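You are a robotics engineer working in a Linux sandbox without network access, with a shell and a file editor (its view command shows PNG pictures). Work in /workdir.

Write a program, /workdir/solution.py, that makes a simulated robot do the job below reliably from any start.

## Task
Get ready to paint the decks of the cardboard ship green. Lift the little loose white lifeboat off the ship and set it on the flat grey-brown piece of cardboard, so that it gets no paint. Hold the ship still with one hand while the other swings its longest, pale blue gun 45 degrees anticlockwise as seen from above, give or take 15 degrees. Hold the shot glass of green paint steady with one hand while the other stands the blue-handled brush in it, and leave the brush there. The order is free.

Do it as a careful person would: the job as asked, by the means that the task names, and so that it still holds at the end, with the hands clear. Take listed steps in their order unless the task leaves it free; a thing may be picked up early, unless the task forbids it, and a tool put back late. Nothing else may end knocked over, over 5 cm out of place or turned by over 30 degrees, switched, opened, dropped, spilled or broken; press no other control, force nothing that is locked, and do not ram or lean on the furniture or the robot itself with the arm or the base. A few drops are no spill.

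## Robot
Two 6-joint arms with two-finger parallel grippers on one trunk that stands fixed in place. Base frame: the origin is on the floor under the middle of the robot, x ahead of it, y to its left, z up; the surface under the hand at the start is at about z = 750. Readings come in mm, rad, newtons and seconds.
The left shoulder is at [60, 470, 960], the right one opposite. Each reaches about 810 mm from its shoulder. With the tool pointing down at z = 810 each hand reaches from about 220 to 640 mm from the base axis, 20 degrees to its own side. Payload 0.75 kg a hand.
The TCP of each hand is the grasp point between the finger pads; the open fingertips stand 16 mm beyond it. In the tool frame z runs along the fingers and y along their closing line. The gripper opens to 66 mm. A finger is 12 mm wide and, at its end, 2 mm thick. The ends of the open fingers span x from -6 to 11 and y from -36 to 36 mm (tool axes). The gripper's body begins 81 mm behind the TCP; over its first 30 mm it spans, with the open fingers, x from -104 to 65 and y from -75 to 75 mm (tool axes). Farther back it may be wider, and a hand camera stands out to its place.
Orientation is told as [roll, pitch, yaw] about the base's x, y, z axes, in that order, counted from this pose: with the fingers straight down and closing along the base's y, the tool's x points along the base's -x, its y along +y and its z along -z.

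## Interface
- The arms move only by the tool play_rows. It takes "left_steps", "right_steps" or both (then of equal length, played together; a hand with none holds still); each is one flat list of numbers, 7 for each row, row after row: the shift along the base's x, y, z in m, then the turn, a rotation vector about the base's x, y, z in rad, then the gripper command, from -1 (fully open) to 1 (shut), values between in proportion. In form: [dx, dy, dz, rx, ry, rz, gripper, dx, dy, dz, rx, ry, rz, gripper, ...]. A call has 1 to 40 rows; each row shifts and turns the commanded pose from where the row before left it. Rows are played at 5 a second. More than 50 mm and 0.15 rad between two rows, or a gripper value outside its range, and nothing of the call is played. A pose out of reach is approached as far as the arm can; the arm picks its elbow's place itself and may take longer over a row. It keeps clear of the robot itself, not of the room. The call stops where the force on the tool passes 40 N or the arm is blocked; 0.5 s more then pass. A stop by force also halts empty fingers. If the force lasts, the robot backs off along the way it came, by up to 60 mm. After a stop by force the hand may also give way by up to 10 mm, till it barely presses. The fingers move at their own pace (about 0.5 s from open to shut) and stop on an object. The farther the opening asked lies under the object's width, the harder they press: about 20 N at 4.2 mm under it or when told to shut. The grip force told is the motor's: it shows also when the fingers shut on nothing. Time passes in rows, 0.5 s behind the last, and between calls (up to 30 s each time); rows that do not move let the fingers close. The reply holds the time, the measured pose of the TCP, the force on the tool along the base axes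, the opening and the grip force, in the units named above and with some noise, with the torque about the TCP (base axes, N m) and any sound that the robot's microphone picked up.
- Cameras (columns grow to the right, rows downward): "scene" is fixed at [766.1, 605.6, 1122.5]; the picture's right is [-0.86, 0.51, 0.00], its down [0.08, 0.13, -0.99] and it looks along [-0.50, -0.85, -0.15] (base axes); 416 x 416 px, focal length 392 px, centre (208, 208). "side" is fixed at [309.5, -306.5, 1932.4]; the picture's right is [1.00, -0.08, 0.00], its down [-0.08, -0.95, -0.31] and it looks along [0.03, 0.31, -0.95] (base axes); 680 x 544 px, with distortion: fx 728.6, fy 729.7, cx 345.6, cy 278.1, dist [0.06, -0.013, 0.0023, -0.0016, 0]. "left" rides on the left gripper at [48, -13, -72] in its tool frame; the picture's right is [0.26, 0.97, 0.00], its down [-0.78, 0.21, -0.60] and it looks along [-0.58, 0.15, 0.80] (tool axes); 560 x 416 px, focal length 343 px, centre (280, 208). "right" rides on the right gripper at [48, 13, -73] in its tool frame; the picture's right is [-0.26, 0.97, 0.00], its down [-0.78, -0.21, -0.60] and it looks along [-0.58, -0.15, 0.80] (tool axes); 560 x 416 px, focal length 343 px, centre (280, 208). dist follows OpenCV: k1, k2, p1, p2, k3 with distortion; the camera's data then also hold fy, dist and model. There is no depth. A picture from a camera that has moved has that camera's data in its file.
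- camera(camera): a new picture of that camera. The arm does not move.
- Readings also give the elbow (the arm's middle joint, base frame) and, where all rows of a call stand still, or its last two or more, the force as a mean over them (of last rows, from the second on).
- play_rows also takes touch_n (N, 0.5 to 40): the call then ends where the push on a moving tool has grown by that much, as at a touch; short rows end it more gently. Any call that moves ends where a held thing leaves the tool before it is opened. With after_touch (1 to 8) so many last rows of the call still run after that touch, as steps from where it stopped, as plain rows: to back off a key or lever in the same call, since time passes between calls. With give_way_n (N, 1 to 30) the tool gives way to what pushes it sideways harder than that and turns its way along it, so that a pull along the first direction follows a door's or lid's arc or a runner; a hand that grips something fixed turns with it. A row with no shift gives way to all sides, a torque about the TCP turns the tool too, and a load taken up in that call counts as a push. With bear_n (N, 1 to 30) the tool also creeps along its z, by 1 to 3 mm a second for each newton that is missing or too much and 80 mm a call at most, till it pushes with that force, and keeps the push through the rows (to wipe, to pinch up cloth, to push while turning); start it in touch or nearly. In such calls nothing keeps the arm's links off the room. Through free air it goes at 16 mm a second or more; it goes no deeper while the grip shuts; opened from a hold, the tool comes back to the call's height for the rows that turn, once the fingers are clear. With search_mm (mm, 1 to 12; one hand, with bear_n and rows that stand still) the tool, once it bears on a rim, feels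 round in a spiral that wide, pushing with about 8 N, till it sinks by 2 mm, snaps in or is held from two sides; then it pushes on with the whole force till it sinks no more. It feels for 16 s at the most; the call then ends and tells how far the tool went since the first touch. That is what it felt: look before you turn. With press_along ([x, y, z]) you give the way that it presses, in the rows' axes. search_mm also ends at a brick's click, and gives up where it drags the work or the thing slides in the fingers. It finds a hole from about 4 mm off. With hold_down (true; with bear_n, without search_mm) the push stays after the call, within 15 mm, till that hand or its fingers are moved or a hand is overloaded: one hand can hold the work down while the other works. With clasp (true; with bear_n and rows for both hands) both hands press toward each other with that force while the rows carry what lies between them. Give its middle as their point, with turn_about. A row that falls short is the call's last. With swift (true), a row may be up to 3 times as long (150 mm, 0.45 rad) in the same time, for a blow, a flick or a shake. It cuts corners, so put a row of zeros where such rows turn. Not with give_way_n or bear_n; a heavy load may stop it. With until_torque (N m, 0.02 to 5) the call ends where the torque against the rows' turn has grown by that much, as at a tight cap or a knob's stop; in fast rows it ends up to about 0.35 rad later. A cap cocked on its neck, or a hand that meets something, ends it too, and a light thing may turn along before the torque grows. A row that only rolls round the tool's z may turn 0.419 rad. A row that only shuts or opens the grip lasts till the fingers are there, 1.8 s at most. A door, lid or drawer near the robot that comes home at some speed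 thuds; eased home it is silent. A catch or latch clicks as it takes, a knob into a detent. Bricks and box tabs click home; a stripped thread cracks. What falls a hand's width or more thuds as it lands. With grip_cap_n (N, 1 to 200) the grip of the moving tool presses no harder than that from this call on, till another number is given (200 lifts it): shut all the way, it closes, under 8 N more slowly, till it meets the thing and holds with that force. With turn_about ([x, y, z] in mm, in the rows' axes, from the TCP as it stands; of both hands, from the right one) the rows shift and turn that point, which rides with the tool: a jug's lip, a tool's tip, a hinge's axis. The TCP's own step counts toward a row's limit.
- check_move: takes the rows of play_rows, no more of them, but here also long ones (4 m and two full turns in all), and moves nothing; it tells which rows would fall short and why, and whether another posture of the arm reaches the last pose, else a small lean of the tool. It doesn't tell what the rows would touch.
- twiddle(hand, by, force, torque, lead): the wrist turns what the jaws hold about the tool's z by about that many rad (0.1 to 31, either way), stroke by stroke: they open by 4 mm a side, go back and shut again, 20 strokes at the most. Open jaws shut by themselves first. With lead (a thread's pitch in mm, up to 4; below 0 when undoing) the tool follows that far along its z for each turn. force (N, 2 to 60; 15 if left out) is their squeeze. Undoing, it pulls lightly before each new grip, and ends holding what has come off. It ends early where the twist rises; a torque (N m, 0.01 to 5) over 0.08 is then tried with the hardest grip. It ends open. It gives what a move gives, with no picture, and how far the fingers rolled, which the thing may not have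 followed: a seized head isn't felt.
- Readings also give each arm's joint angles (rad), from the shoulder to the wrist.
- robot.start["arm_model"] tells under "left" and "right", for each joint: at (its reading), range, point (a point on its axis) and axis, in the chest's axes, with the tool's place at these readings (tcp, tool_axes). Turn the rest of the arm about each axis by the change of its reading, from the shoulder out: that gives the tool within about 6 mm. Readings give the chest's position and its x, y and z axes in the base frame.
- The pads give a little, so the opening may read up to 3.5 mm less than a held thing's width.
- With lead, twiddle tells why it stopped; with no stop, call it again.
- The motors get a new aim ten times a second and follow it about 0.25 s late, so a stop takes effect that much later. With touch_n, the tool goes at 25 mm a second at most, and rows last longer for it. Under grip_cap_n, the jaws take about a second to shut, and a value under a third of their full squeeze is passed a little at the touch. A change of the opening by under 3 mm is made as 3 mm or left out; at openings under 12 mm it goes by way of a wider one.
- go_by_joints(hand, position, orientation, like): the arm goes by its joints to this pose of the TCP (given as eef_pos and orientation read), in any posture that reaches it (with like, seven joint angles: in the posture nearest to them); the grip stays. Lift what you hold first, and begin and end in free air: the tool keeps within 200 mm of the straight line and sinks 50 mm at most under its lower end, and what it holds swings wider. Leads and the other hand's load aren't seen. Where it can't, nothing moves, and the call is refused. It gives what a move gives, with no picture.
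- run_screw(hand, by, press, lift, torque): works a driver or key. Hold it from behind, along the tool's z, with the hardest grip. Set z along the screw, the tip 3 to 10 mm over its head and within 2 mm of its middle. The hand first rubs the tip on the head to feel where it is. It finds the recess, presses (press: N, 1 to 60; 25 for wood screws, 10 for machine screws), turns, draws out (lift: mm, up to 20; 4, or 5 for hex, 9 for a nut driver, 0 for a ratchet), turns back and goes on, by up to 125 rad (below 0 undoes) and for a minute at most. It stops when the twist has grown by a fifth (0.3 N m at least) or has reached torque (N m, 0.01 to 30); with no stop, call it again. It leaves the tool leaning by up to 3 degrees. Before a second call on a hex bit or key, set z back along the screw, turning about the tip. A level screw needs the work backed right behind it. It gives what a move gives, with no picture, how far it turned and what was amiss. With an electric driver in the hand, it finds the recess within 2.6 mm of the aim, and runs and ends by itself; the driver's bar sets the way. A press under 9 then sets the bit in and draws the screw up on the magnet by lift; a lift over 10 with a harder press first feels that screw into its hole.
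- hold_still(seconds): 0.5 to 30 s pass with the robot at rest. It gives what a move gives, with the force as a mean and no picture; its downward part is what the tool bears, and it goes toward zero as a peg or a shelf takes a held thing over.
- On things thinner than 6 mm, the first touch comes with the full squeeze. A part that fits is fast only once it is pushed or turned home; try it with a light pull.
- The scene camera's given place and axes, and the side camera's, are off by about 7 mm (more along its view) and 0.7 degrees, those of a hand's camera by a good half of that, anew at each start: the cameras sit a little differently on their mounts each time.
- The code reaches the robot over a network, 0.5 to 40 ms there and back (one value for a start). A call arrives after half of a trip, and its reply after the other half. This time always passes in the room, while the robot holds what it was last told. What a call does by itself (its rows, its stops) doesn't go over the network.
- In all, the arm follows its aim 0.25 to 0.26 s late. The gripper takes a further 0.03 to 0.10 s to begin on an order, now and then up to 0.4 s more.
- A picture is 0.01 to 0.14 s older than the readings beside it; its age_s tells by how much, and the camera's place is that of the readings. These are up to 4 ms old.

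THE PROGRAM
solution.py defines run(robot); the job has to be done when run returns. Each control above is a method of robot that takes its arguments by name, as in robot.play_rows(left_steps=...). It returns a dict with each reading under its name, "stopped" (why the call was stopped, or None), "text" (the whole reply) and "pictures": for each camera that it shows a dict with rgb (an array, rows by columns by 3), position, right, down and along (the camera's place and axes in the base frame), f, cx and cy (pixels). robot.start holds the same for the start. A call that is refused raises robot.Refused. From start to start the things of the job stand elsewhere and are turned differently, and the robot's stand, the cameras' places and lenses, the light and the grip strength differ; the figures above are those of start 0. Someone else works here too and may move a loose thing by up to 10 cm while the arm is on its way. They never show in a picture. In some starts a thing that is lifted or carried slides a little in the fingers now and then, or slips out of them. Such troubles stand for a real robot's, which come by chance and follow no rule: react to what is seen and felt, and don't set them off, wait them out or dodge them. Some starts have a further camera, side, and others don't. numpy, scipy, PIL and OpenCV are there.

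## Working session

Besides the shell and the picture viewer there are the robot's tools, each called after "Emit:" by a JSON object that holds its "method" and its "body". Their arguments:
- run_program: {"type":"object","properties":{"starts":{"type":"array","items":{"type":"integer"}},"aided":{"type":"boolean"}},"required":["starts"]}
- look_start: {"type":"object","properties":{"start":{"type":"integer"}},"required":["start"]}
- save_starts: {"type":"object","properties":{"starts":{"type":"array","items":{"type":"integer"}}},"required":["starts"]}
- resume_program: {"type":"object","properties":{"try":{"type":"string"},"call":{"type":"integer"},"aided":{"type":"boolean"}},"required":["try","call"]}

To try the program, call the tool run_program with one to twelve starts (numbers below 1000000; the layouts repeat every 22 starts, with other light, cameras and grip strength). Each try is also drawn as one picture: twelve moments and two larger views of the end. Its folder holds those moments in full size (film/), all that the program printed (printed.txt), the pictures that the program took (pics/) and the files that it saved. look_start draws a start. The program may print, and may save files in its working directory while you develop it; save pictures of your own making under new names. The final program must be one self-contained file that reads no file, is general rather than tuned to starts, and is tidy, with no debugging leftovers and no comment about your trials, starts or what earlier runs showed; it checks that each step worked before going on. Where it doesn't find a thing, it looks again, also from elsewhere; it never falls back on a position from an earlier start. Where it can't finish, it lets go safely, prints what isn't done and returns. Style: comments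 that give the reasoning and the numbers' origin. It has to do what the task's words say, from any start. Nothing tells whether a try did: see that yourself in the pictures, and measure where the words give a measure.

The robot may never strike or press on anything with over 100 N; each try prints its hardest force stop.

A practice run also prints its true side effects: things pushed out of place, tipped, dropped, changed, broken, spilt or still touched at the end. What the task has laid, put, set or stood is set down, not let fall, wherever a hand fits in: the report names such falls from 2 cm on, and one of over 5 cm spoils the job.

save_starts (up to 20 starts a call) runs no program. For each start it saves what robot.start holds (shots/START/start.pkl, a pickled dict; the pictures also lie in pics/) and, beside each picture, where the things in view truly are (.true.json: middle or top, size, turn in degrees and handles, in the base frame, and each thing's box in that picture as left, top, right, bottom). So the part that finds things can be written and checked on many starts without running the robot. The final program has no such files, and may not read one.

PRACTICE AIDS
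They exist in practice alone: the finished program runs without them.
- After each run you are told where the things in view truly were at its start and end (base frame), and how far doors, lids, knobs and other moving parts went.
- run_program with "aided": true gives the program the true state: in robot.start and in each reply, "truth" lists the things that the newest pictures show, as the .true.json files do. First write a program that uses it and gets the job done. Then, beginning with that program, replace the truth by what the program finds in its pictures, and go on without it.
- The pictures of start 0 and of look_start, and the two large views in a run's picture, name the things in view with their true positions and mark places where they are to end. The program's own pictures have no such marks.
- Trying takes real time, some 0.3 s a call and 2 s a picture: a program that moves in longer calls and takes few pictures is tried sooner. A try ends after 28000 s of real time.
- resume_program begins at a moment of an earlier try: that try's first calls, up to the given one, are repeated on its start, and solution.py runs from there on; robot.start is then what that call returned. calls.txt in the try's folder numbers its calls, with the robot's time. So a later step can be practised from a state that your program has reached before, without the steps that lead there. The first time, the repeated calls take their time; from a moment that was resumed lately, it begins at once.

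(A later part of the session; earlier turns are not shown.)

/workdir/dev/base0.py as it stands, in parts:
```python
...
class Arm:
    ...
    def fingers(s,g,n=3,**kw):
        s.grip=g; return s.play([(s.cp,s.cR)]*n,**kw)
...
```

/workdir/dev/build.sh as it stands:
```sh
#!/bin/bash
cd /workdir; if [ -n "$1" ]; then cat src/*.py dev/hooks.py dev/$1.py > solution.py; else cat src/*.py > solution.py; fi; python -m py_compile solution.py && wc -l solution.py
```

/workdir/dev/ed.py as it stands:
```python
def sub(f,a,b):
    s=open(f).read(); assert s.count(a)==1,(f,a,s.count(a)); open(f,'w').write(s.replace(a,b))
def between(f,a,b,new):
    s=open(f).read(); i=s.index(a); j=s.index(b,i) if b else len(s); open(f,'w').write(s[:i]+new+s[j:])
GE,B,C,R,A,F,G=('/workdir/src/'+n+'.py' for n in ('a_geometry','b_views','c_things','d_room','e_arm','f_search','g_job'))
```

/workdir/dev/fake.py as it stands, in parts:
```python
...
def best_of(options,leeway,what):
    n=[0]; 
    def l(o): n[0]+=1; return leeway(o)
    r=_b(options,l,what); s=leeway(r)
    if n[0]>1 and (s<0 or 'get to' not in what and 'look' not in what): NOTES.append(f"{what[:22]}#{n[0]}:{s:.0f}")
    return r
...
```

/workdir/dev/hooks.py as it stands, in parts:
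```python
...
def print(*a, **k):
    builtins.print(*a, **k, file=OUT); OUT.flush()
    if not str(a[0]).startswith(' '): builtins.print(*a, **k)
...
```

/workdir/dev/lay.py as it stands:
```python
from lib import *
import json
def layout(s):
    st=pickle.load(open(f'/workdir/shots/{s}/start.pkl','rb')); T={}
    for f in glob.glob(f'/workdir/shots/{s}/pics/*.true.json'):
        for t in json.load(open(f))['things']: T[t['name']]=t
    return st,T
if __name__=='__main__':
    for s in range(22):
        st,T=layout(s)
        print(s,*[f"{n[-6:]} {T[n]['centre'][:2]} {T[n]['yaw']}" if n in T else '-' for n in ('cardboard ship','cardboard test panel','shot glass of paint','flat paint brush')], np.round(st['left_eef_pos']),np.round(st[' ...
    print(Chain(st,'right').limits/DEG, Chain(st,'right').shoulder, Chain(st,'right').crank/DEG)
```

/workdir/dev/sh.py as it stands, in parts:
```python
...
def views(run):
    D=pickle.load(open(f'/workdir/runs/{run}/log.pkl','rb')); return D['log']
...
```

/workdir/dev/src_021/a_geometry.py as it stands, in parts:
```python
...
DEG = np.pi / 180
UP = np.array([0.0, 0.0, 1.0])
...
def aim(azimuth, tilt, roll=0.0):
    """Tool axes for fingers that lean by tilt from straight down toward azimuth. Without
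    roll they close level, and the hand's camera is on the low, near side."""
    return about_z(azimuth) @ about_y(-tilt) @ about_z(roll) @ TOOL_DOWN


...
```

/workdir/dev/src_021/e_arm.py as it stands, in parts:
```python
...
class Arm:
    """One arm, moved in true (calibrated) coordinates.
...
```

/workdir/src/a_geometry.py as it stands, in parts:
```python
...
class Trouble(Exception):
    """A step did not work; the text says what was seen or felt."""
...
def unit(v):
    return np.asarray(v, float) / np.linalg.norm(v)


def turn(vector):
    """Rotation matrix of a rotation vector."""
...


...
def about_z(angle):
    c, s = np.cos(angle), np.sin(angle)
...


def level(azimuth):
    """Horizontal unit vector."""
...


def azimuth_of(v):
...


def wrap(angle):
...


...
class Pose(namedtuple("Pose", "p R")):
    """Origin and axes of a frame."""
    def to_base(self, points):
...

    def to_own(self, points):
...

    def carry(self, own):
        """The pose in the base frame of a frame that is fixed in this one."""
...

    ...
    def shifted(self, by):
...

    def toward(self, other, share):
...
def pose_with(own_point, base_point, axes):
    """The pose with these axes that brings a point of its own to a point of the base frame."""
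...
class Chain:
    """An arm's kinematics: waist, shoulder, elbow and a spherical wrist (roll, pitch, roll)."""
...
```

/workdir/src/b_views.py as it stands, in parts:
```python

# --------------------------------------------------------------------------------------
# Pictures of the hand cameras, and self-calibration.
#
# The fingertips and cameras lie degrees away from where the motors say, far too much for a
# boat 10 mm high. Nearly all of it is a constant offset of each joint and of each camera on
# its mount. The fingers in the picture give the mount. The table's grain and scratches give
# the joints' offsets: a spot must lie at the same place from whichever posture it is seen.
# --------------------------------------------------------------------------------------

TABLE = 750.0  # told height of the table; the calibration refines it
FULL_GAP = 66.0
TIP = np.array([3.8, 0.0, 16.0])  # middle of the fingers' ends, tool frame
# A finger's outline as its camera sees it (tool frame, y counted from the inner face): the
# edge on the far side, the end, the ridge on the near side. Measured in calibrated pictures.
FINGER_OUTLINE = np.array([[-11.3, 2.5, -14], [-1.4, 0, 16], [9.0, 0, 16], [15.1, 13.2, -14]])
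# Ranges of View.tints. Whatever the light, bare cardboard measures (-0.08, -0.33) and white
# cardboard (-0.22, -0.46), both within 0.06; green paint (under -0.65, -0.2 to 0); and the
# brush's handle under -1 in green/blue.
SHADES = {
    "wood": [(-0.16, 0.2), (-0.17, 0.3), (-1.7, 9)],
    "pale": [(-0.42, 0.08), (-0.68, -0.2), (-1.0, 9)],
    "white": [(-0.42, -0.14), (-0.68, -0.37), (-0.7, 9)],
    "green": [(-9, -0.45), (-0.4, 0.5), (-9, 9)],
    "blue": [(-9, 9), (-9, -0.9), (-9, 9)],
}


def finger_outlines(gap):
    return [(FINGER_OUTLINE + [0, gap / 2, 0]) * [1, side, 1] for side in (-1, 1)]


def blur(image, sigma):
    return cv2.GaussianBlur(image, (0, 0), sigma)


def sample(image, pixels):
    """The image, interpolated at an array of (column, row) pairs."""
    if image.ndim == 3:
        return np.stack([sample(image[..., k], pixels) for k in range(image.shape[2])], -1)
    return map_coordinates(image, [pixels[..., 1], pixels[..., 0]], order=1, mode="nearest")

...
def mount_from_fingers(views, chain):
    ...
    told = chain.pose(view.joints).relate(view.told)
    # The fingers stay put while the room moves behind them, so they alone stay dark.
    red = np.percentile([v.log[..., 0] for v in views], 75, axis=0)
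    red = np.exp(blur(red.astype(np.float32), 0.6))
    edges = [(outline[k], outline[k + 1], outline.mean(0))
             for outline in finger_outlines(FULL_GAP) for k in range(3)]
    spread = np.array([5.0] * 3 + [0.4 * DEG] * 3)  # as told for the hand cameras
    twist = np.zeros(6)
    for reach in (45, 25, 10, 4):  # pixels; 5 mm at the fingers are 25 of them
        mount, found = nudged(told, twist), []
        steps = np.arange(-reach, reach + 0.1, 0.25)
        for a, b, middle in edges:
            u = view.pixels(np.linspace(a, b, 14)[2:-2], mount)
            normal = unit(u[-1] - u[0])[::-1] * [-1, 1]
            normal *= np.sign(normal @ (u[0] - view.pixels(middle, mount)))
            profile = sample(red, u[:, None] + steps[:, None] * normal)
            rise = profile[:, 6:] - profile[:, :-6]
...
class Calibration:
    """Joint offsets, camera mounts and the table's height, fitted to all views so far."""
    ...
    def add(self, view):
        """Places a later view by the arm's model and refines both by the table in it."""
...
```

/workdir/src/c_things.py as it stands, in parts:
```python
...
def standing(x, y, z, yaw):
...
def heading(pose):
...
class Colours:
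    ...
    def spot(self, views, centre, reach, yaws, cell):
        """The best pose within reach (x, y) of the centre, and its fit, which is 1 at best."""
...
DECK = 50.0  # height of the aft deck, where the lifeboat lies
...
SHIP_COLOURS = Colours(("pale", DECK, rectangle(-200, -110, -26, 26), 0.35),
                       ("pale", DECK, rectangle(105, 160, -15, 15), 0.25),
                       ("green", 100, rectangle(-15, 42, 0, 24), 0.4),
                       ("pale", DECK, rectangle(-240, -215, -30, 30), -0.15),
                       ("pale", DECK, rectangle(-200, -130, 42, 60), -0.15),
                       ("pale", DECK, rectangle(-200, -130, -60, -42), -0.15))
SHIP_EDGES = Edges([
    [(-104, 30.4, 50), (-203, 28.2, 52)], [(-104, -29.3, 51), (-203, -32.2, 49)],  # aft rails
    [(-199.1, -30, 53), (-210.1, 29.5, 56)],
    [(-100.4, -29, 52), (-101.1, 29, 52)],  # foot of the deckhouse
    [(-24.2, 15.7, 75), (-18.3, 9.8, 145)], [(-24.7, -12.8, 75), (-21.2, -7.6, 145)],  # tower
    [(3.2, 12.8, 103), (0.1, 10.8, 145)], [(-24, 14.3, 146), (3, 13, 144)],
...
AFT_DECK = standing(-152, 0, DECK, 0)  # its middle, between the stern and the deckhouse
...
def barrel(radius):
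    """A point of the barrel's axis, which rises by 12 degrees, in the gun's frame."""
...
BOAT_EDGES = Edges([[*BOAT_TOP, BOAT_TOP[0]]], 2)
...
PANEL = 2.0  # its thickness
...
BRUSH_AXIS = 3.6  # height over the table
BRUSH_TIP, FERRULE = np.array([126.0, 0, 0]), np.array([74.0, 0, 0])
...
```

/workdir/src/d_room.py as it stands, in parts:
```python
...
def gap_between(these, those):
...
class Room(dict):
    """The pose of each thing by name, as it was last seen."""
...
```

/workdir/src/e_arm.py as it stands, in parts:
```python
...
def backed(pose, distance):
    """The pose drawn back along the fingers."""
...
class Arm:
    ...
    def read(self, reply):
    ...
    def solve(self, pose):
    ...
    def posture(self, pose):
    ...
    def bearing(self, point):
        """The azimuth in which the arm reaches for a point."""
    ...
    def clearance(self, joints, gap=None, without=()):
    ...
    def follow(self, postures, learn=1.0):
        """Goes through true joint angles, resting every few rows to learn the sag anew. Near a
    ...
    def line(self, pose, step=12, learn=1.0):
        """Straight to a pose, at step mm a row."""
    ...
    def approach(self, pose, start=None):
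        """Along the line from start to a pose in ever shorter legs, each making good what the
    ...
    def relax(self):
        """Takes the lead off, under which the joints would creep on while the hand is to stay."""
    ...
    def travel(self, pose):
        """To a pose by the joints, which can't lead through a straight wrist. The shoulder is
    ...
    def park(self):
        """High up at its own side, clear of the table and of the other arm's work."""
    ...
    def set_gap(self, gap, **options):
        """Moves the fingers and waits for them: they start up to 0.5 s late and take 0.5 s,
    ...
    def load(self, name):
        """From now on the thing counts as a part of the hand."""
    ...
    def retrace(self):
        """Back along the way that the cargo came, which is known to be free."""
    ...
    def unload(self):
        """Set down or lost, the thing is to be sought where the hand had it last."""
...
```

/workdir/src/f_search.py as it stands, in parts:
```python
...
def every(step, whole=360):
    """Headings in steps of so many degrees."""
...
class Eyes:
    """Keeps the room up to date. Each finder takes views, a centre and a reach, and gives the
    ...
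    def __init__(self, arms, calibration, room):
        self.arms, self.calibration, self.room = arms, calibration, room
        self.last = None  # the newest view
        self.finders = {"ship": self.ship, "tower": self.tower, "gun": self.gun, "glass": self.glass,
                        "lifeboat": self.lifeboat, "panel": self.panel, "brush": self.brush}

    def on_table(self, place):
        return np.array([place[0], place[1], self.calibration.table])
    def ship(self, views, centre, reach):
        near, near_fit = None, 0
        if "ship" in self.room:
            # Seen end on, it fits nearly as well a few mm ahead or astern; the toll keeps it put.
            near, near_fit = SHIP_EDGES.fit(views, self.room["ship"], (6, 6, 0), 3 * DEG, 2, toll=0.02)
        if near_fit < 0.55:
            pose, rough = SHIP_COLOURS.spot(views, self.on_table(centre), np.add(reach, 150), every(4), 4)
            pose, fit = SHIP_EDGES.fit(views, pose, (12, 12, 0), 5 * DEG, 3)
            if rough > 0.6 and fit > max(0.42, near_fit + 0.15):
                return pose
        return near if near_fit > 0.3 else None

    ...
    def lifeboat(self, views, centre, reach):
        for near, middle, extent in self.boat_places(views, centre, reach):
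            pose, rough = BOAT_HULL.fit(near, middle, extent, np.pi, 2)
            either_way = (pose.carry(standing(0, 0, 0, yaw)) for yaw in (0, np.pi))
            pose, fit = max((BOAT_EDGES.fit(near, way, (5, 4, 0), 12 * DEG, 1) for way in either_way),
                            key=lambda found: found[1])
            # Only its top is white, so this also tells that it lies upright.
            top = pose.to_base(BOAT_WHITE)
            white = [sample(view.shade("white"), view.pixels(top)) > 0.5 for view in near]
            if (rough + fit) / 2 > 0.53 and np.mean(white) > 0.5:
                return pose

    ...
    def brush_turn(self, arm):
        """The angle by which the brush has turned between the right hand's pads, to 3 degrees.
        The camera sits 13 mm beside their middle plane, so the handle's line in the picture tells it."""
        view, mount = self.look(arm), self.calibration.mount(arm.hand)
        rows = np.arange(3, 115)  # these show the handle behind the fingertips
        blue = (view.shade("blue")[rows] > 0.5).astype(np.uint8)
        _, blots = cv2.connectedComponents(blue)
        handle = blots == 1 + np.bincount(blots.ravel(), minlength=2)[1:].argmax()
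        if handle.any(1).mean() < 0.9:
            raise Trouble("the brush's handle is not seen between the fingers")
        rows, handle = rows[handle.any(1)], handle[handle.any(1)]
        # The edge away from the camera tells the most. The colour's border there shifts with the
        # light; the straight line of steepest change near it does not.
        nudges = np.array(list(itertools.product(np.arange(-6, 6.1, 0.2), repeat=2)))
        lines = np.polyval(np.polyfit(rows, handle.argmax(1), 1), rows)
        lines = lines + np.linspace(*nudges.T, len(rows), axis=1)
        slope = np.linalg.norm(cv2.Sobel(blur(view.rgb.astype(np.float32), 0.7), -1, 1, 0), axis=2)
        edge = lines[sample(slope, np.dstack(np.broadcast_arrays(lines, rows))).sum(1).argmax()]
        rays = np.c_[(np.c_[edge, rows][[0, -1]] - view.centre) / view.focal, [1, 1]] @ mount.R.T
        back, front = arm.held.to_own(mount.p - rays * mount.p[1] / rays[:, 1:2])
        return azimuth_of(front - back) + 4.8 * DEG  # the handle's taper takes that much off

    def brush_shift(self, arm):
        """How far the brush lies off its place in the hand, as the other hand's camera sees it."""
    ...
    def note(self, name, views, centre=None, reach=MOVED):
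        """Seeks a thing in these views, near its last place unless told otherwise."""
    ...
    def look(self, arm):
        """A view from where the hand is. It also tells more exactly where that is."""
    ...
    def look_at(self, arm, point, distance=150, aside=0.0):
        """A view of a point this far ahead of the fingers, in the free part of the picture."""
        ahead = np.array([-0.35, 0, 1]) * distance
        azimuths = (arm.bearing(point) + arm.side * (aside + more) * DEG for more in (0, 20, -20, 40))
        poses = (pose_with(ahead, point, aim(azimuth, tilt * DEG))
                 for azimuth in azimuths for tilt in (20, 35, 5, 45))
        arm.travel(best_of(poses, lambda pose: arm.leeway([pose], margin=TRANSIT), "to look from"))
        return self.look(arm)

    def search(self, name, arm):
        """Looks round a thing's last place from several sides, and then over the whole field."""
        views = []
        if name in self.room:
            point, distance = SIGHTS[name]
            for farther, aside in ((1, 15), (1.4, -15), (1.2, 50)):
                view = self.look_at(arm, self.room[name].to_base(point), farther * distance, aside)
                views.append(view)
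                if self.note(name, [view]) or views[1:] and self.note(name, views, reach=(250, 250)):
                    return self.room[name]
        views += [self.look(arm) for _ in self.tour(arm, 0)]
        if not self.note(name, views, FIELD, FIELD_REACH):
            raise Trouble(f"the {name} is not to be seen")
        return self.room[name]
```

```bash
cd /workdir && python - <<'E'
import sys; sys.path.insert(0,'dev')
from ed import *
sub(F,'''        self.finders = {"ship": self.ship, "tower": self.tower, "gun": self.gun, "glass": self.glass,
                        "lifeboat": self.lifeboat, "panel": self.panel, "brush": self.brush}
''','''        self.finders = {"ship": self.ship, "tower": self.tower, "gun": self.gun,
                        "lifeboat": self.lifeboat, "panel": self.panel,
                        "brush": self.brush, "glass": self.glass}
''')
sub(F,'''        near, near_fit = None, 0
        if "ship" in self.room:
            # Seen end on, it fits nearly as well a few mm ahead or astern; the toll keeps it put.
            near, near_fit = SHIP_EDGES.fit(views, self.room["ship"], (6, 6, 0), 3 * DEG, 2, toll=0.02)
        if near_fit < 0.55:
            pose, rough = SHIP_COLOURS.spot(views, self.on_table(centre), np.add(reach, 150), every(4), 4)
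''','''        near, near_fit = self.room.get("ship"), 0
        if near:
            # Seen end on, it fits nearly as well a few mm ahead or astern; the toll keeps it put.
            near, near_fit = SHIP_EDGES.fit(views, near, (6, 6, 0), 3 * DEG, 2, toll=0.02)
        if near_fit < 0.55:
            reach = np.add(reach, 150)  # the centre may be that of a part at either end
            pose, rough = SHIP_COLOURS.spot(views, self.on_table(centre), reach, every(4), 4)
''')
sub(F,'''            either_way = (pose.carry(standing(0, 0, 0, yaw)) for yaw in (0, np.pi))
            pose, fit = max((BOAT_EDGES.fit(near, way, (5, 4, 0), 12 * DEG, 1) for way in either_way),
''','''            ways = (pose.carry(standing(0, 0, 0, yaw)) for yaw in (0, np.pi))  # its ends are alike
            pose, fit = max((BOAT_EDGES.fit(near, way, (5, 4, 0), 12 * DEG, 1) for way in ways),
''')
sub(F,'''        """The angle by which the brush has turned between the right hand's pads, to 3 degrees.
        The camera sits 13 mm beside their middle plane, so the handle's line in the picture tells it."""''',
'''        """The angle by which the brush has turned between the right hand's pads, to 3 degrees.
        The camera sits 13 mm beside their middle plane, so the handle's line in its picture
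        tells it."""''')
sub(F,'''        azimuths = (arm.bearing(point) + arm.side * (aside + more) * DEG for more in (0, 20, -20, 40))
''','''        azimuths = arm.bearing(point) + arm.side * (aside + np.array([0, 20, -20, 40])) * DEG
''')
sub(F,'''                if self.note(name, [view]) or views[1:] and self.note(name, views, reach=(250, 250)):
                    return self.room[name]
''','''                if self.note(name, [view]):
                    return self.room[name]
                if len(views) > 1 and self.note(name, views, reach=(250, 250)):
                    return self.room[name]
''')
open(G,'w').write('''

# --------------------------------------------------------------------------------------
# The job. Wherever several poses are listed, the first one with room for the hand is taken.
# --------------------------------------------------------------------------------------

STANDOFF = 35.0  # the last look is from this far: near, but the fingers are still clear
# Grip forces (N): enough to hold but not to dent cardboard, and the full squeeze.
GENTLE, FIRM = 10.0, 200.0
# What the fingers read when they hold each thing: its width (16, 22, 7 and 42 mm), less up to
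# 3.5 mm that the pads give.
WIDTHS = {"lifeboat": (8, 20), "ship": (16, 28), "brush": (3, 10), "glass": (35, 45)}


def low_grasp(point, axes, height):
    """The pose whose fingertips are centred over a point, their low corners this far above it."""
    pose = pose_with(TIP, point, axes)
    corners = pose.to_base(FINGER_OUTLINE[1:3])
    return pose.shifted((point[2] + height - corners[:, 2].min()) * UP)


def straight_in(pose):
    """A way in along the fingers: where the hand takes its last look, and where it ends."""
    return backed(pose, STANDOFF), pose


def stands(brush):
    """Whether the brush was found, and with its bristles down."""
    return brush is not None and brush.R[2, 0] < -0.5


def worked(action, *arguments):
    try:
        action(*arguments)
    except Trouble as trouble:
        print("Trouble:", trouble)
        return False
    return True


class Job:
    """The right hand carries things and holds the ship, whose stern lies on its side; the left
    hand swings the gun and holds the glass."""

    def __init__(self, robot):
        calibration = Calibration({hand: Chain(robot.start, hand) for hand in ("right", "left")})
        self.room = Room(table=standing(0, 0, TABLE, 0), stand=standing(0, 0, TABLE, 0))
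        self.arms = self.right, self.left = [Arm(robot, hand, calibration, self.room)
                                             for hand in calibration.chains]
        self.right.other, self.left.other = self.left, self.right
        self.eyes = Eyes(self.arms, calibration, self.room)
        self.gun_goal = None

    def close_in(self, arm, name, plan, gap):
        """Brings the fingers round a thing, on the way in that plan gives for where it is. The
        thing may have been moved meanwhile, so the hand looks again from close by."""
        for _ in range(5):
            lookout, pose = plan()
            arm.set_gap(FULL_GAP)
            arm.travel(backed(lookout, STANDOFF))
            arm.line(lookout, step=6)
            seen = self.eyes.note(name, [self.eyes.look(arm)])
            if seen:
                start, end = plan()
                distance, angle = end.apart(pose)
                if distance < 8 and angle < 8 * DEG:  # so much can be made good on the way in
                    arm.set_gap(gap)
                    arm.approach(end, start)
                    return
            arm.line(backed(lookout, STANDOFF))
            if not seen:
                self.eyes.search(name, arm)
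        raise Trouble(f"the {name} is never where it was seen before")

    def room_for(self, arm, way, gap, without=()):
        """The leeway of close_in on this way in. Farther out the hand is less exact."""
        lookout, pose = way
        return min(arm.leeway([pose, pose.toward(lookout, 0.5)], gap, without),
                   arm.leeway([lookout], FULL_GAP, without, 5),
                   arm.leeway([backed(lookout, STANDOFF)], FULL_GAP, without, 15))

    def shut_on(self, arm, name, force):
        arm.relax()
        arm.set_gap(0, grip_cap_n=force)
        self.check_hold(arm, name)

    def check_hold(self, arm, name):
        if not WIDTHS[name][0] < arm.gap < WIDTHS[name][1]:
            raise Trouble(f"the {arm.hand} fingers are {arm.gap:.0f} mm apart, not on the {name}")

    def release(self, arm, gap):
        arm.set_gap(gap)
        arm.unload()
        arm.line(backed(arm.pose, 2 * STANDOFF), step=6)

    # ---- The lifeboat ----

    BOAT_GAP = 28.0  # 6 mm to spare on each side, and narrow enough to fit beside the ship's rail
    BOAT_LIFT = 17.0  # over the rail (6 mm), with 10 mm for the arm's sag

    def boat_grasp(self):
        """Across the boat, the fingers leaning toward the bow so that the hand clears the mast.
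        They end 2 mm over the deck: a push there would tip the ship on its feet."""
        arm, boat = self.right, self.room["lifeboat"]
        along = heading(boat)
        along += np.pi * (np.cos(along - arm.bearing(boat.p) - 30 * DEG) < 0)
        poses = (low_grasp(boat.p + shift * level(along), aim(along + flip, tilt * DEG), 2)
                 for flip in (0, np.pi) for shift in (0, -6, 6, -12, 12)
                 for tilt in (25, 35, 15, 45, 0))
        return best_of(map(straight_in, poses), lambda way: self.room_for(arm, way, self.BOAT_GAP),
                       "to grasp the lifeboat")

    def boat_place(self):
        """The hand's pose with the boat on the panel, as near its middle as there is room for."""
        arm, panel, tool = self.right, self.room["panel"], self.right.pose
        swing = arm.bearing(panel.p) - arm.bearing(tool.p)
        spots = sorted(itertools.product((0, 20, -20, 35, -35), (0, 12, -12)), key=np.linalg.norm)
        poses = (pose_with(arm.held.p, panel.to_base([x, y, PANEL + 1]),
                           about_z(swing + more * DEG) @ tool.R)
                 for x, y in spots for more in (0, -15, 15, -30, 30, -45, 45))

        def leeway(pose):
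            in_and_out = [pose.shifted(20 * UP), pose, backed(pose, 2 * STANDOFF)]
            return arm.leeway(in_and_out, self.BOAT_GAP, ["table"], 12)

        return best_of(poses, leeway, "to set the lifeboat down")

    def lift_boat(self):
        """Clear of what it lies on; first astern, if it lies under the small guns."""
        arm, grasp, astern = self.right, self.right.pose, -self.room["ship"].R[:, 0]

        def leeway(shift):
            return arm.leeway([grasp.shifted(shift * astern + self.BOAT_LIFT * UP)], margin=6)

        shift = best_of(range(0, 41, 10), leeway, "to lift the lifeboat")
        if shift:
            arm.line(grasp.shifted(shift * astern + 4 * UP), step=4)
        arm.line(grasp.shifted(shift * astern + self.BOAT_LIFT * UP), step=4)

    def carry_low(self, arm, end):
        """Sideways off the ship, then down and on close over the table, round what is in the way:
        whatever happens, the boat has not far to fall."""
        start = arm.pose
        onward, margin = azimuth_of(end.p - start.p), min(12, arm.clearance(arm.joints) - 1)

        def routes():
            for rise, distance, veer in itertools.product(
                    (0, 60), (0, 90, 130, 180), (0, 30, -30, 60, -60, 90)):
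                out = start.shifted(distance * level(onward + veer * DEG))
                down = out.shifted((end.p[2] + rise - out.p[2]) * UP)
                yield [start, out, down, end.shifted(rise * UP), end]

        def leeway(route):
            poses = [pose for a, b in zip(route, route[1:]) for pose in between(a, b, 20)]
            return arm.leeway(poses, margin=margin)

        route = best_of(routes(), leeway, "to carry the lifeboat")
        for a, b in zip(route, route[1:]):
            if max(a.apart(b)) > 0.01:
                arm.line(b, step=14)

    def boat_is_on_panel(self):
        boat = self.eyes.search("lifeboat", self.right)
        on_deck = boat.p[2] > self.room["table"].p[2] + DECK / 2
        if on_deck or not self.eyes.note("panel", [self.eyes.last]):
            return False
        ends = self.room["panel"].to_own(boat.to_base([(-22, 0, 0), (22, 0, 0)]))
        return (np.abs(ends[:, :2]) < [67, 37]).all()  # 8 mm inside the panel's edges

    def move_lifeboat(self):
        arm = self.right
        if "panel" not in self.room:
            self.eyes.search("panel", arm)
        if self.boat_is_on_panel():
            return
        self.close_in(arm, "lifeboat", self.boat_grasp, self.BOAT_GAP)
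        self.shut_on(arm, "lifeboat", GENTLE)
        arm.load("lifeboat")
        place = self.boat_place()
        self.lift_boat()
        self.carry_low(arm, place.shifted(20 * UP))
        self.check_hold(arm, "lifeboat")
        arm.approach(place)
        self.release(arm, self.BOAT_GAP)
        arm.set_gap(FULL_GAP)
        if not self.boat_is_on_panel():
            raise Trouble("the lifeboat is not seen to lie within the cardboard's edges")

    # ---- The gun ----

    TOWER_GAP = 44.0  # the tower is 22 mm wide
    BARREL_GAPS = 26.0, 13.0  # to go round the barrel, and to push it without squeezing it

    def gun_angle(self):
        return wrap(heading(self.room["gun"]) - heading(self.room["ship"]))

    def tower_grasp(self):
        """From astern round the tower, between the bridge (105 mm up) and the platform (147)."""
        arm, tower = self.right, self.room["tower"]
        poses = (pose_with(np.array([2, 0, 5]), tower.to_base([-11, 1.5, 125]),
                           aim(heading(tower) - skew * DEG, tilt * DEG))
                 for skew in (0, 4, 8) for tilt in (65, 60, 70))
        return best_of(map(straight_in, poses), lambda way: self.room_for(arm, way, self.TOWER_GAP),
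                       "to hold the ship")

    def straddle(self, angle, axes):
        """The pose with the barrel, were it turned on by an angle, 10 mm deep between the fingers
        and 20 mm from its muzzle. Only the axes' roll changes, to keep the fingers along it."""
        gun, ahead = self.room["gun"].carry(standing(0, 0, 0, angle)), axes[:, 2]
        across = unit(np.cross(gun.R @ (barrel(1) - barrel(0)), ahead))
        across *= np.sign(across @ axes[:, 1])
        rolled = np.c_[np.cross(across, ahead), across, ahead]
        return pose_with(TIP - [0, 0, 10], gun.to_base(barrel(55)), rolled)

    def push_barrel(self):
        """The fingers lead the barrel round its arc loosely, so they can't strain its pivot."""
        arm, (wide, narrow) = self.left, self.BARREL_GAPS
        angle = self.gun_goal - self.gun_angle()
        facing = heading(self.room["gun"]) + angle / 2 + np.pi

        def leeway(axes):
            ways = (straight_in(self.straddle(share * angle, axes)) for share in (0, 0.5, 1))
            return min(self.room_for(arm, way, wide, ["gun"]) for way in ways)

        axes = best_of((aim(facing + more * DEG, tilt * DEG) for more in (0, 10, 20, 30, 40)
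                        for tilt in (35, 45, 52)), leeway, "to swing the gun")
        self.close_in(arm, "gun", lambda: straight_in(self.straddle(0, axes)), wide)
        arm.set_gap(narrow)
        angle = self.gun_goal - self.gun_angle()
        play = np.sign(angle) * 3 * DEG  # the barrel lags by that much between the fingers
        arc = [self.straddle(part, axes) for part in np.linspace(0, angle + play, 14)[1:]]
        try:
            arm.follow([arm.posture(pose) for pose in arc], learn=0.7)
        finally:
            self.room["gun"] = self.room["gun"].carry(standing(0, 0, 0, angle))
        self.release(arm, wide)
        arm.set_gap(FULL_GAP)

    def swing_gun(self):
        if self.gun_goal is None:
            if "gun" not in self.room:
                self.eyes.search("gun", self.left)
            self.gun_goal = self.gun_angle() + 45 * DEG
        self.room["tower"] = self.eyes.search("ship", self.right)
        self.close_in(self.right, "tower", self.tower_grasp, self.TOWER_GAP)
        self.shut_on(self.right, "ship", GENTLE)
        for _ in range(3):
            self.push_barrel()
            self.eyes.search("gun", self.left)
            off = abs(self.gun_goal - self.gun_angle())
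            if off < 7 * DEG:  # half of what is allowed
                self.release(self.right, self.TOWER_GAP)
                return
        raise Trouble(f"the gun is still {off / DEG:.0f} degrees off")

    # ---- The brush ----

    BRUSH_GAP = 30.0  # 11 mm to spare on each side
    BRUSH_FREE = 44.0  # wide enough to leave the leaning brush without touching it

    def brush_grasp(self):
        """Like a pen, near its balance point: the fingers lean toward the bristles. They end just
        over the table, so as to reach below the round handle's middle."""
        arm, brush = self.right, self.room["brush"]

        def leeway(way):
            return self.room_for(arm, way, self.BRUSH_GAP, ["brush"])

        points = (brush.to_base([along, 0, -BRUSH_AXIS]) for along in (10, -10, 30, -35, 45, -60))
        poses = (low_grasp(point, aim(heading(brush), tilt * DEG), 0.8)
                 for point in points for tilt in (25, 32, 18, 10, 0))
        return best_of(map(straight_in, poses), leeway, "to grasp the brush")

    def glass_grasp(self, azimuth, tilt):
        """From the side, so that the mouth stays free. The last look is a steeper one: from the
        rim's own height there is no telling how far away the glass is."""
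        middle = self.room["glass"].to_base([0, 0, 34])
        return (pose_with(np.array([-5, 0, 55]), middle, aim(azimuth, 32 * DEG)),
                pose_with(np.array([3, 0, 4]), middle, aim(azimuth, tilt)))

    def dip_poses(self, spin, toward):
        """The right hand's poses with the brush over the glass (50 mm high), upright in it, and
        leaning nearly as it will rest, its tip just over the glass's thick bottom."""
        upright = np.c_[-UP, np.cross(level(spin), -UP), level(spin)]
        held, poses = self.right.held, []
        for back, height, lean in ((0, 72, 0), (0, 30, 0), (6, 10, 26 * DEG)):
            axes = turn(lean * np.cross(UP, level(toward))) @ upright @ held.R.T
            tip = self.room["glass"].p - back * level(toward) + height * UP
            poses.append(pose_with(held.to_base(BRUSH_TIP), tip, axes))
        return poses

    def dip_plan(self):
        """Directions for both hands that leave them the most room. The brush is to lean along
        the fingers' closing line, so that it follows a finger onto the rim as they open."""
        right, left, glass = self.right, self.left, self.room["glass"]
        apart = ["glass", "table", "other arm"]
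        holds = []
        for more, tilt in itertools.product(range(-60, 61, 15), (64, 56)):
            direction = left.bearing(glass.p) + more * DEG, tilt * DEG
            lookout, pose = self.glass_grasp(*direction)
            in_and_out = [lookout, lookout.toward(pose, 0.5), pose, backed(pose, 2 * STANDOFF)]
            spare = left.leeway(in_and_out, FULL_GAP, apart)
            if spare > 0:
                holds.append((spare, direction, left.spheres(left.solve(pose), FULL_GAP)))
        best, most = None, 0
        for spin, side in itertools.product(every(10), (0, np.pi)):
            poses = self.dip_poses(spin, spin + side)
            spare = right.leeway(poses + [backed(poses[-1], 2 * STANDOFF)], self.BRUSH_FREE, apart)
            if spare > most:
                spheres = np.concatenate([right.spheres(right.solve(pose), self.BRUSH_FREE)
                                          for pose in poses])
                # The brush's tip itself is meant to come between the left hand's fingers.
                spheres = spheres[np.linalg.norm(spheres[:, :3] - glass.p, axis=1) > 100]
                for hold_spare, direction, hold in holds:
                    least = min(spare, hold_spare, gap_between(spheres, hold))
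                    if least > most:
                        best, most = ((spin, spin + side), direction), least
        if best is None:
            raise Trouble("there is no room to stand the brush in the glass")
        return best

    def pick_up_brush(self):
        arm = self.right
        self.close_in(arm, "brush", self.brush_grasp, self.BRUSH_GAP)
        self.shut_on(arm, "brush", FIRM)
        arm.load("brush")
        # The pads have drawn it into their middle plane. It is round, so its z may as well be
        # their closing line.
        along, across = unit(arm.held.R[:, 0] * [1, 0, 1]), [0, 1, 0]
        arm.held = Pose(arm.held.p * [1, 0, 1], np.c_[along, np.cross(across, along), across])
        arm.line(arm.pose.shifted(60 * UP), step=6)
        self.check_hold(arm, "brush")

    def hold_glass(self, direction):
        arm = self.left
        self.close_in(arm, "glass", lambda: self.glass_grasp(*direction), FULL_GAP)
        self.shut_on(arm, "glass", GENTLE)
        # The fingers have drawn the glass midway between them.
        glass, across = self.room["glass"], arm.pose.R[:, 1] * [1, 1, 0]
        self.room["glass"] = glass.shifted(across * (across @ (arm.pose.p - glass.p)))

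    def insert_brush(self, dip):
        """Leans the brush in the glass. It may have slid on the way: the hand's own camera shows
        a turn, and the other hand's shows how deep it is."""
        arm = self.right
        arm.travel(self.dip_poses(*dip)[0].shifted(30 * UP))
        self.check_hold(arm, "brush")
        angle = self.eyes.brush_turn(arm)
        if abs(angle) > 5 * DEG:  # less may be an error of measurement, and still hits the mouth
            pads = arm.held.to_own(TIP) * [1, 0, 0]
            arm.held = arm.held.carry(pose_with(pads, pads, about_z(angle)))
        over, inside, _ = self.dip_poses(*dip)
        arm.line(over, step=6)
        arm.approach(inside, over)
        arm.held = arm.held.shifted(self.eyes.brush_shift(arm))
        arm.approach(self.dip_poses(*dip)[-1])

    def stand_brush(self):
        right, left = self.right, self.left
        left.park()
        if "glass" not in self.room:
            self.eyes.search("glass", right)
        if stands(self.eyes.search("brush", right)):
            return
        self.pick_up_brush()
        dip, direction = self.dip_plan()
        self.hold_glass(direction)
        self.insert_brush(dip)
        for gap in (14, 20, 27, 35):  # by steps, so that it sinks against the rim without a knock
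            right.set_gap(gap)
        self.release(right, self.BRUSH_FREE)
        right.set_gap(FULL_GAP)
        self.release(left, FULL_GAP)
        if not stands(self.eyes.note("brush", [self.eyes.look(arm) for arm in self.arms])):
            raise Trouble("the brush is not seen to stand in the glass")

    # ---- All of it ----

    def let_go(self, arm):
        """After trouble: lays back what the hand still carries, opens it and withdraws it."""
        if arm.cargo and arm.gap > WIDTHS[arm.cargo][0]:
            arm.retrace()
        arm.unload()
        if arm.grip > -1 or arm.clearance(arm.joints) < 10:
            self.release(arm, min(arm.gap + 20, FULL_GAP))
        arm.set_gap(FULL_GAP)

    def attempt(self, step, times):
        """Whether the step worked at one of so many goes."""
        for _ in range(times):
            if worked(step):
                return True
            for arm in self.arms:
                if not worked(self.let_go, arm):  # the cargo may slip out on its way back
                    worked(self.let_go, arm)
        return False

    def work(self):
        """Returns what is not done. The lifeboat goes first, as it lies where the hand holds the
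        ship from; the brush comes last, as it then stands high and is easily knocked."""
        steps = {"the lifeboat is not on the cardboard": self.move_lifeboat,
                 "the gun is not swung by 45 degrees": self.swing_gun,
                 "the brush does not stand in the glass": self.stand_brush}
        if self.attempt(self.eyes.survey, 2):
            # The boat is too small to be seen from the survey's height; its search begins here.
            self.room["lifeboat"] = self.room["ship"].carry(AFT_DECK)
            steps = {what: step for what, step in steps.items() if not self.attempt(step, 4)}
        for arm in self.arms:
            self.attempt(arm.park, 2)
        return list(steps)


def run(robot):
    undone = Job(robot).work()
    print("Not done: " + "; ".join(undone) + "." if undone else "All steps are done and checked.")
''')
E
dev/build.sh r1; cat src/*.py | awk 'length>100 {print NR": "length": "$0}'; cd dev;  python -W ignore fake.py move_lifeboat,swing_gun,stand_brush all r | cut -c1-200
python - <<'E'
import ast,re,glob
s=''.join(open(f).read() for f in sorted(glob.glob('/workdir/src/*.py')))
t=ast.parse(s)
names=set()
for n in ast.walk(t):
    if isinstance(n,(ast.FunctionDef,ast.ClassDef)): names.add(n.name)
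    if isinstance(n,ast.Name) and isinstance(n.ctx,ast.Store): names.add(n.id)
    if isinstance(n,ast.Attribute) and isinstance(n.ctx,ast.Store): names.add(n.attr)
loads={n.id for n in ast.walk(t) if isinstance(n,ast.Name) and isinstance(n.ctx,ast.Load)}|{n.attr for n in ast.walk(t) if isinstance(n,ast.Attribute) and isinstance(n.ctx,ast.Load)}
print('unused',names-loads)
E
```

```text
1810 solution.py
0 | 275s 158 calls cpu1.0 | to set the lifeboat do#5:15 | to lift the lifeboat#2:6 | to carry the lifeboat#8:3 | to bring the right han#17:3
1 | 264s 153 calls cpu0.8 | to carry the lifeboat#7:5 | to bring the right han#6:3
2 | 268s 155 calls cpu0.8 | to carry the lifeboat#7:3 | to bring the right han#6:1
3 | 271s 156 calls cpu1.0 | to carry the lifeboat#7:2 | to bring the right han#17:3
4 | 275s 159 calls cpu0.8 | to grasp the lifeboat#2:2 | to lift the lifeboat#4:9 | to carry the lifeboat#8:2 | to bring the right han#6:3
5 | 265s 153 calls cpu0.8 | to lift the lifeboat#3:5 | to carry the lifeboat#7:4 | to bring the right han#10:3
6 | 270s 156 calls cpu1.0 | to set the lifeboat do#3:12 | to carry the lifeboat#10:5 | to bring the right han#17:3
7 | 274s 159 calls cpu0.8 | to set the lifeboat do#3:15 | to lift the lifeboat#2:5 | to carry the lifeboat#7:6 | to bring the right han#2:7 | to bring the right han#6:0 | to bring the left hand#3:5
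8 | 267s 155 calls cpu0.7 | to carry the lifeboat#7:2 | to bring the right han#6:3
9 | 271s 158 calls cpu0.9 | to carry the lifeboat#18:4 | to bring the right han#2:6 | to bring the right han#6:1 | to bring the right han#3:3
10 | 275s 160 calls cpu1.1 | to grasp the lifeboat#2:2 | to lift the lifeboat#2:2 | to carry the lifeboat#16:1 | to bring the right han#17:3
11 | 272s 155 calls cpu0.9 | to carry the lifeboat#7:2 | to bring the right han#17:0
12 | 266s 154 calls cpu0.9 | to carry the lifeboat#7:2 | to bring the right han#17:3
13 | 270s 157 calls cpu0.7 | to lift the lifeboat#3:2 | to carry the lifeboat#8:5 | to bring the right han#3:2
14 | 272s 159 calls cpu1.1 | to lift the lifeboat#2:1 | to carry the lifeboat#14:8 | to bring the right han#25:-0
15 | 264s 155 calls cpu0.7 | to lift the lifeboat#2:2 | to carry the lifeboat#7:3
16 | 265s 152 calls cpu0.7 | to set the lifeboat do#3:4 | to carry the lifeboat#7:3 | to bring the right han#10:2
17 | 272s 158 calls cpu0.9 | to lift the lifeboat#3:5 | to carry the lifeboat#16:4 | to bring the right han#17:3
18 | 271s 155 calls cpu0.8 | to carry the lifeboat#7:2 | to bring the right han#17:3
19 | 270s 156 calls cpu0.8 | to set the lifeboat do#3:2 | to carry the lifeboat#8:2 | to bring the right han#2:9 | to bring the right han#17:0
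20 | 269s 156 calls cpu0.9 | to carry the lifeboat#8:2 | to bring the right han#25:-2
21 | 273s 158 calls cpu0.6 | to lift the lifeboat#3:7 | to carry the lifeboat#8:2 | to bring the right han#6:3
unused {'_', 'run'}
```

```bash
cd /workdir && sed -i 's/# pixels; 5 mm at the fingers are 25 of them/# pixels; 5 mm at the fingers are 20 of them/' src/b_views.py && dev/build.sh r1 && cat > dev/legs.py <<'E'
import glob,sys,numpy as np
L=[[float(x) for x in l.split('legs')[1].split()][:4] for r in sys.argv[1:] for f in glob.glob(f'/workdir/runs/{r}_start*/dev.txt') for l in open(f) if ' legs ' in l]
L=np.array(L); print(len(L),np.percentile(L,[50,90,99,100],axis=0).round(1))
E
```

```text
1810 solution.py
```

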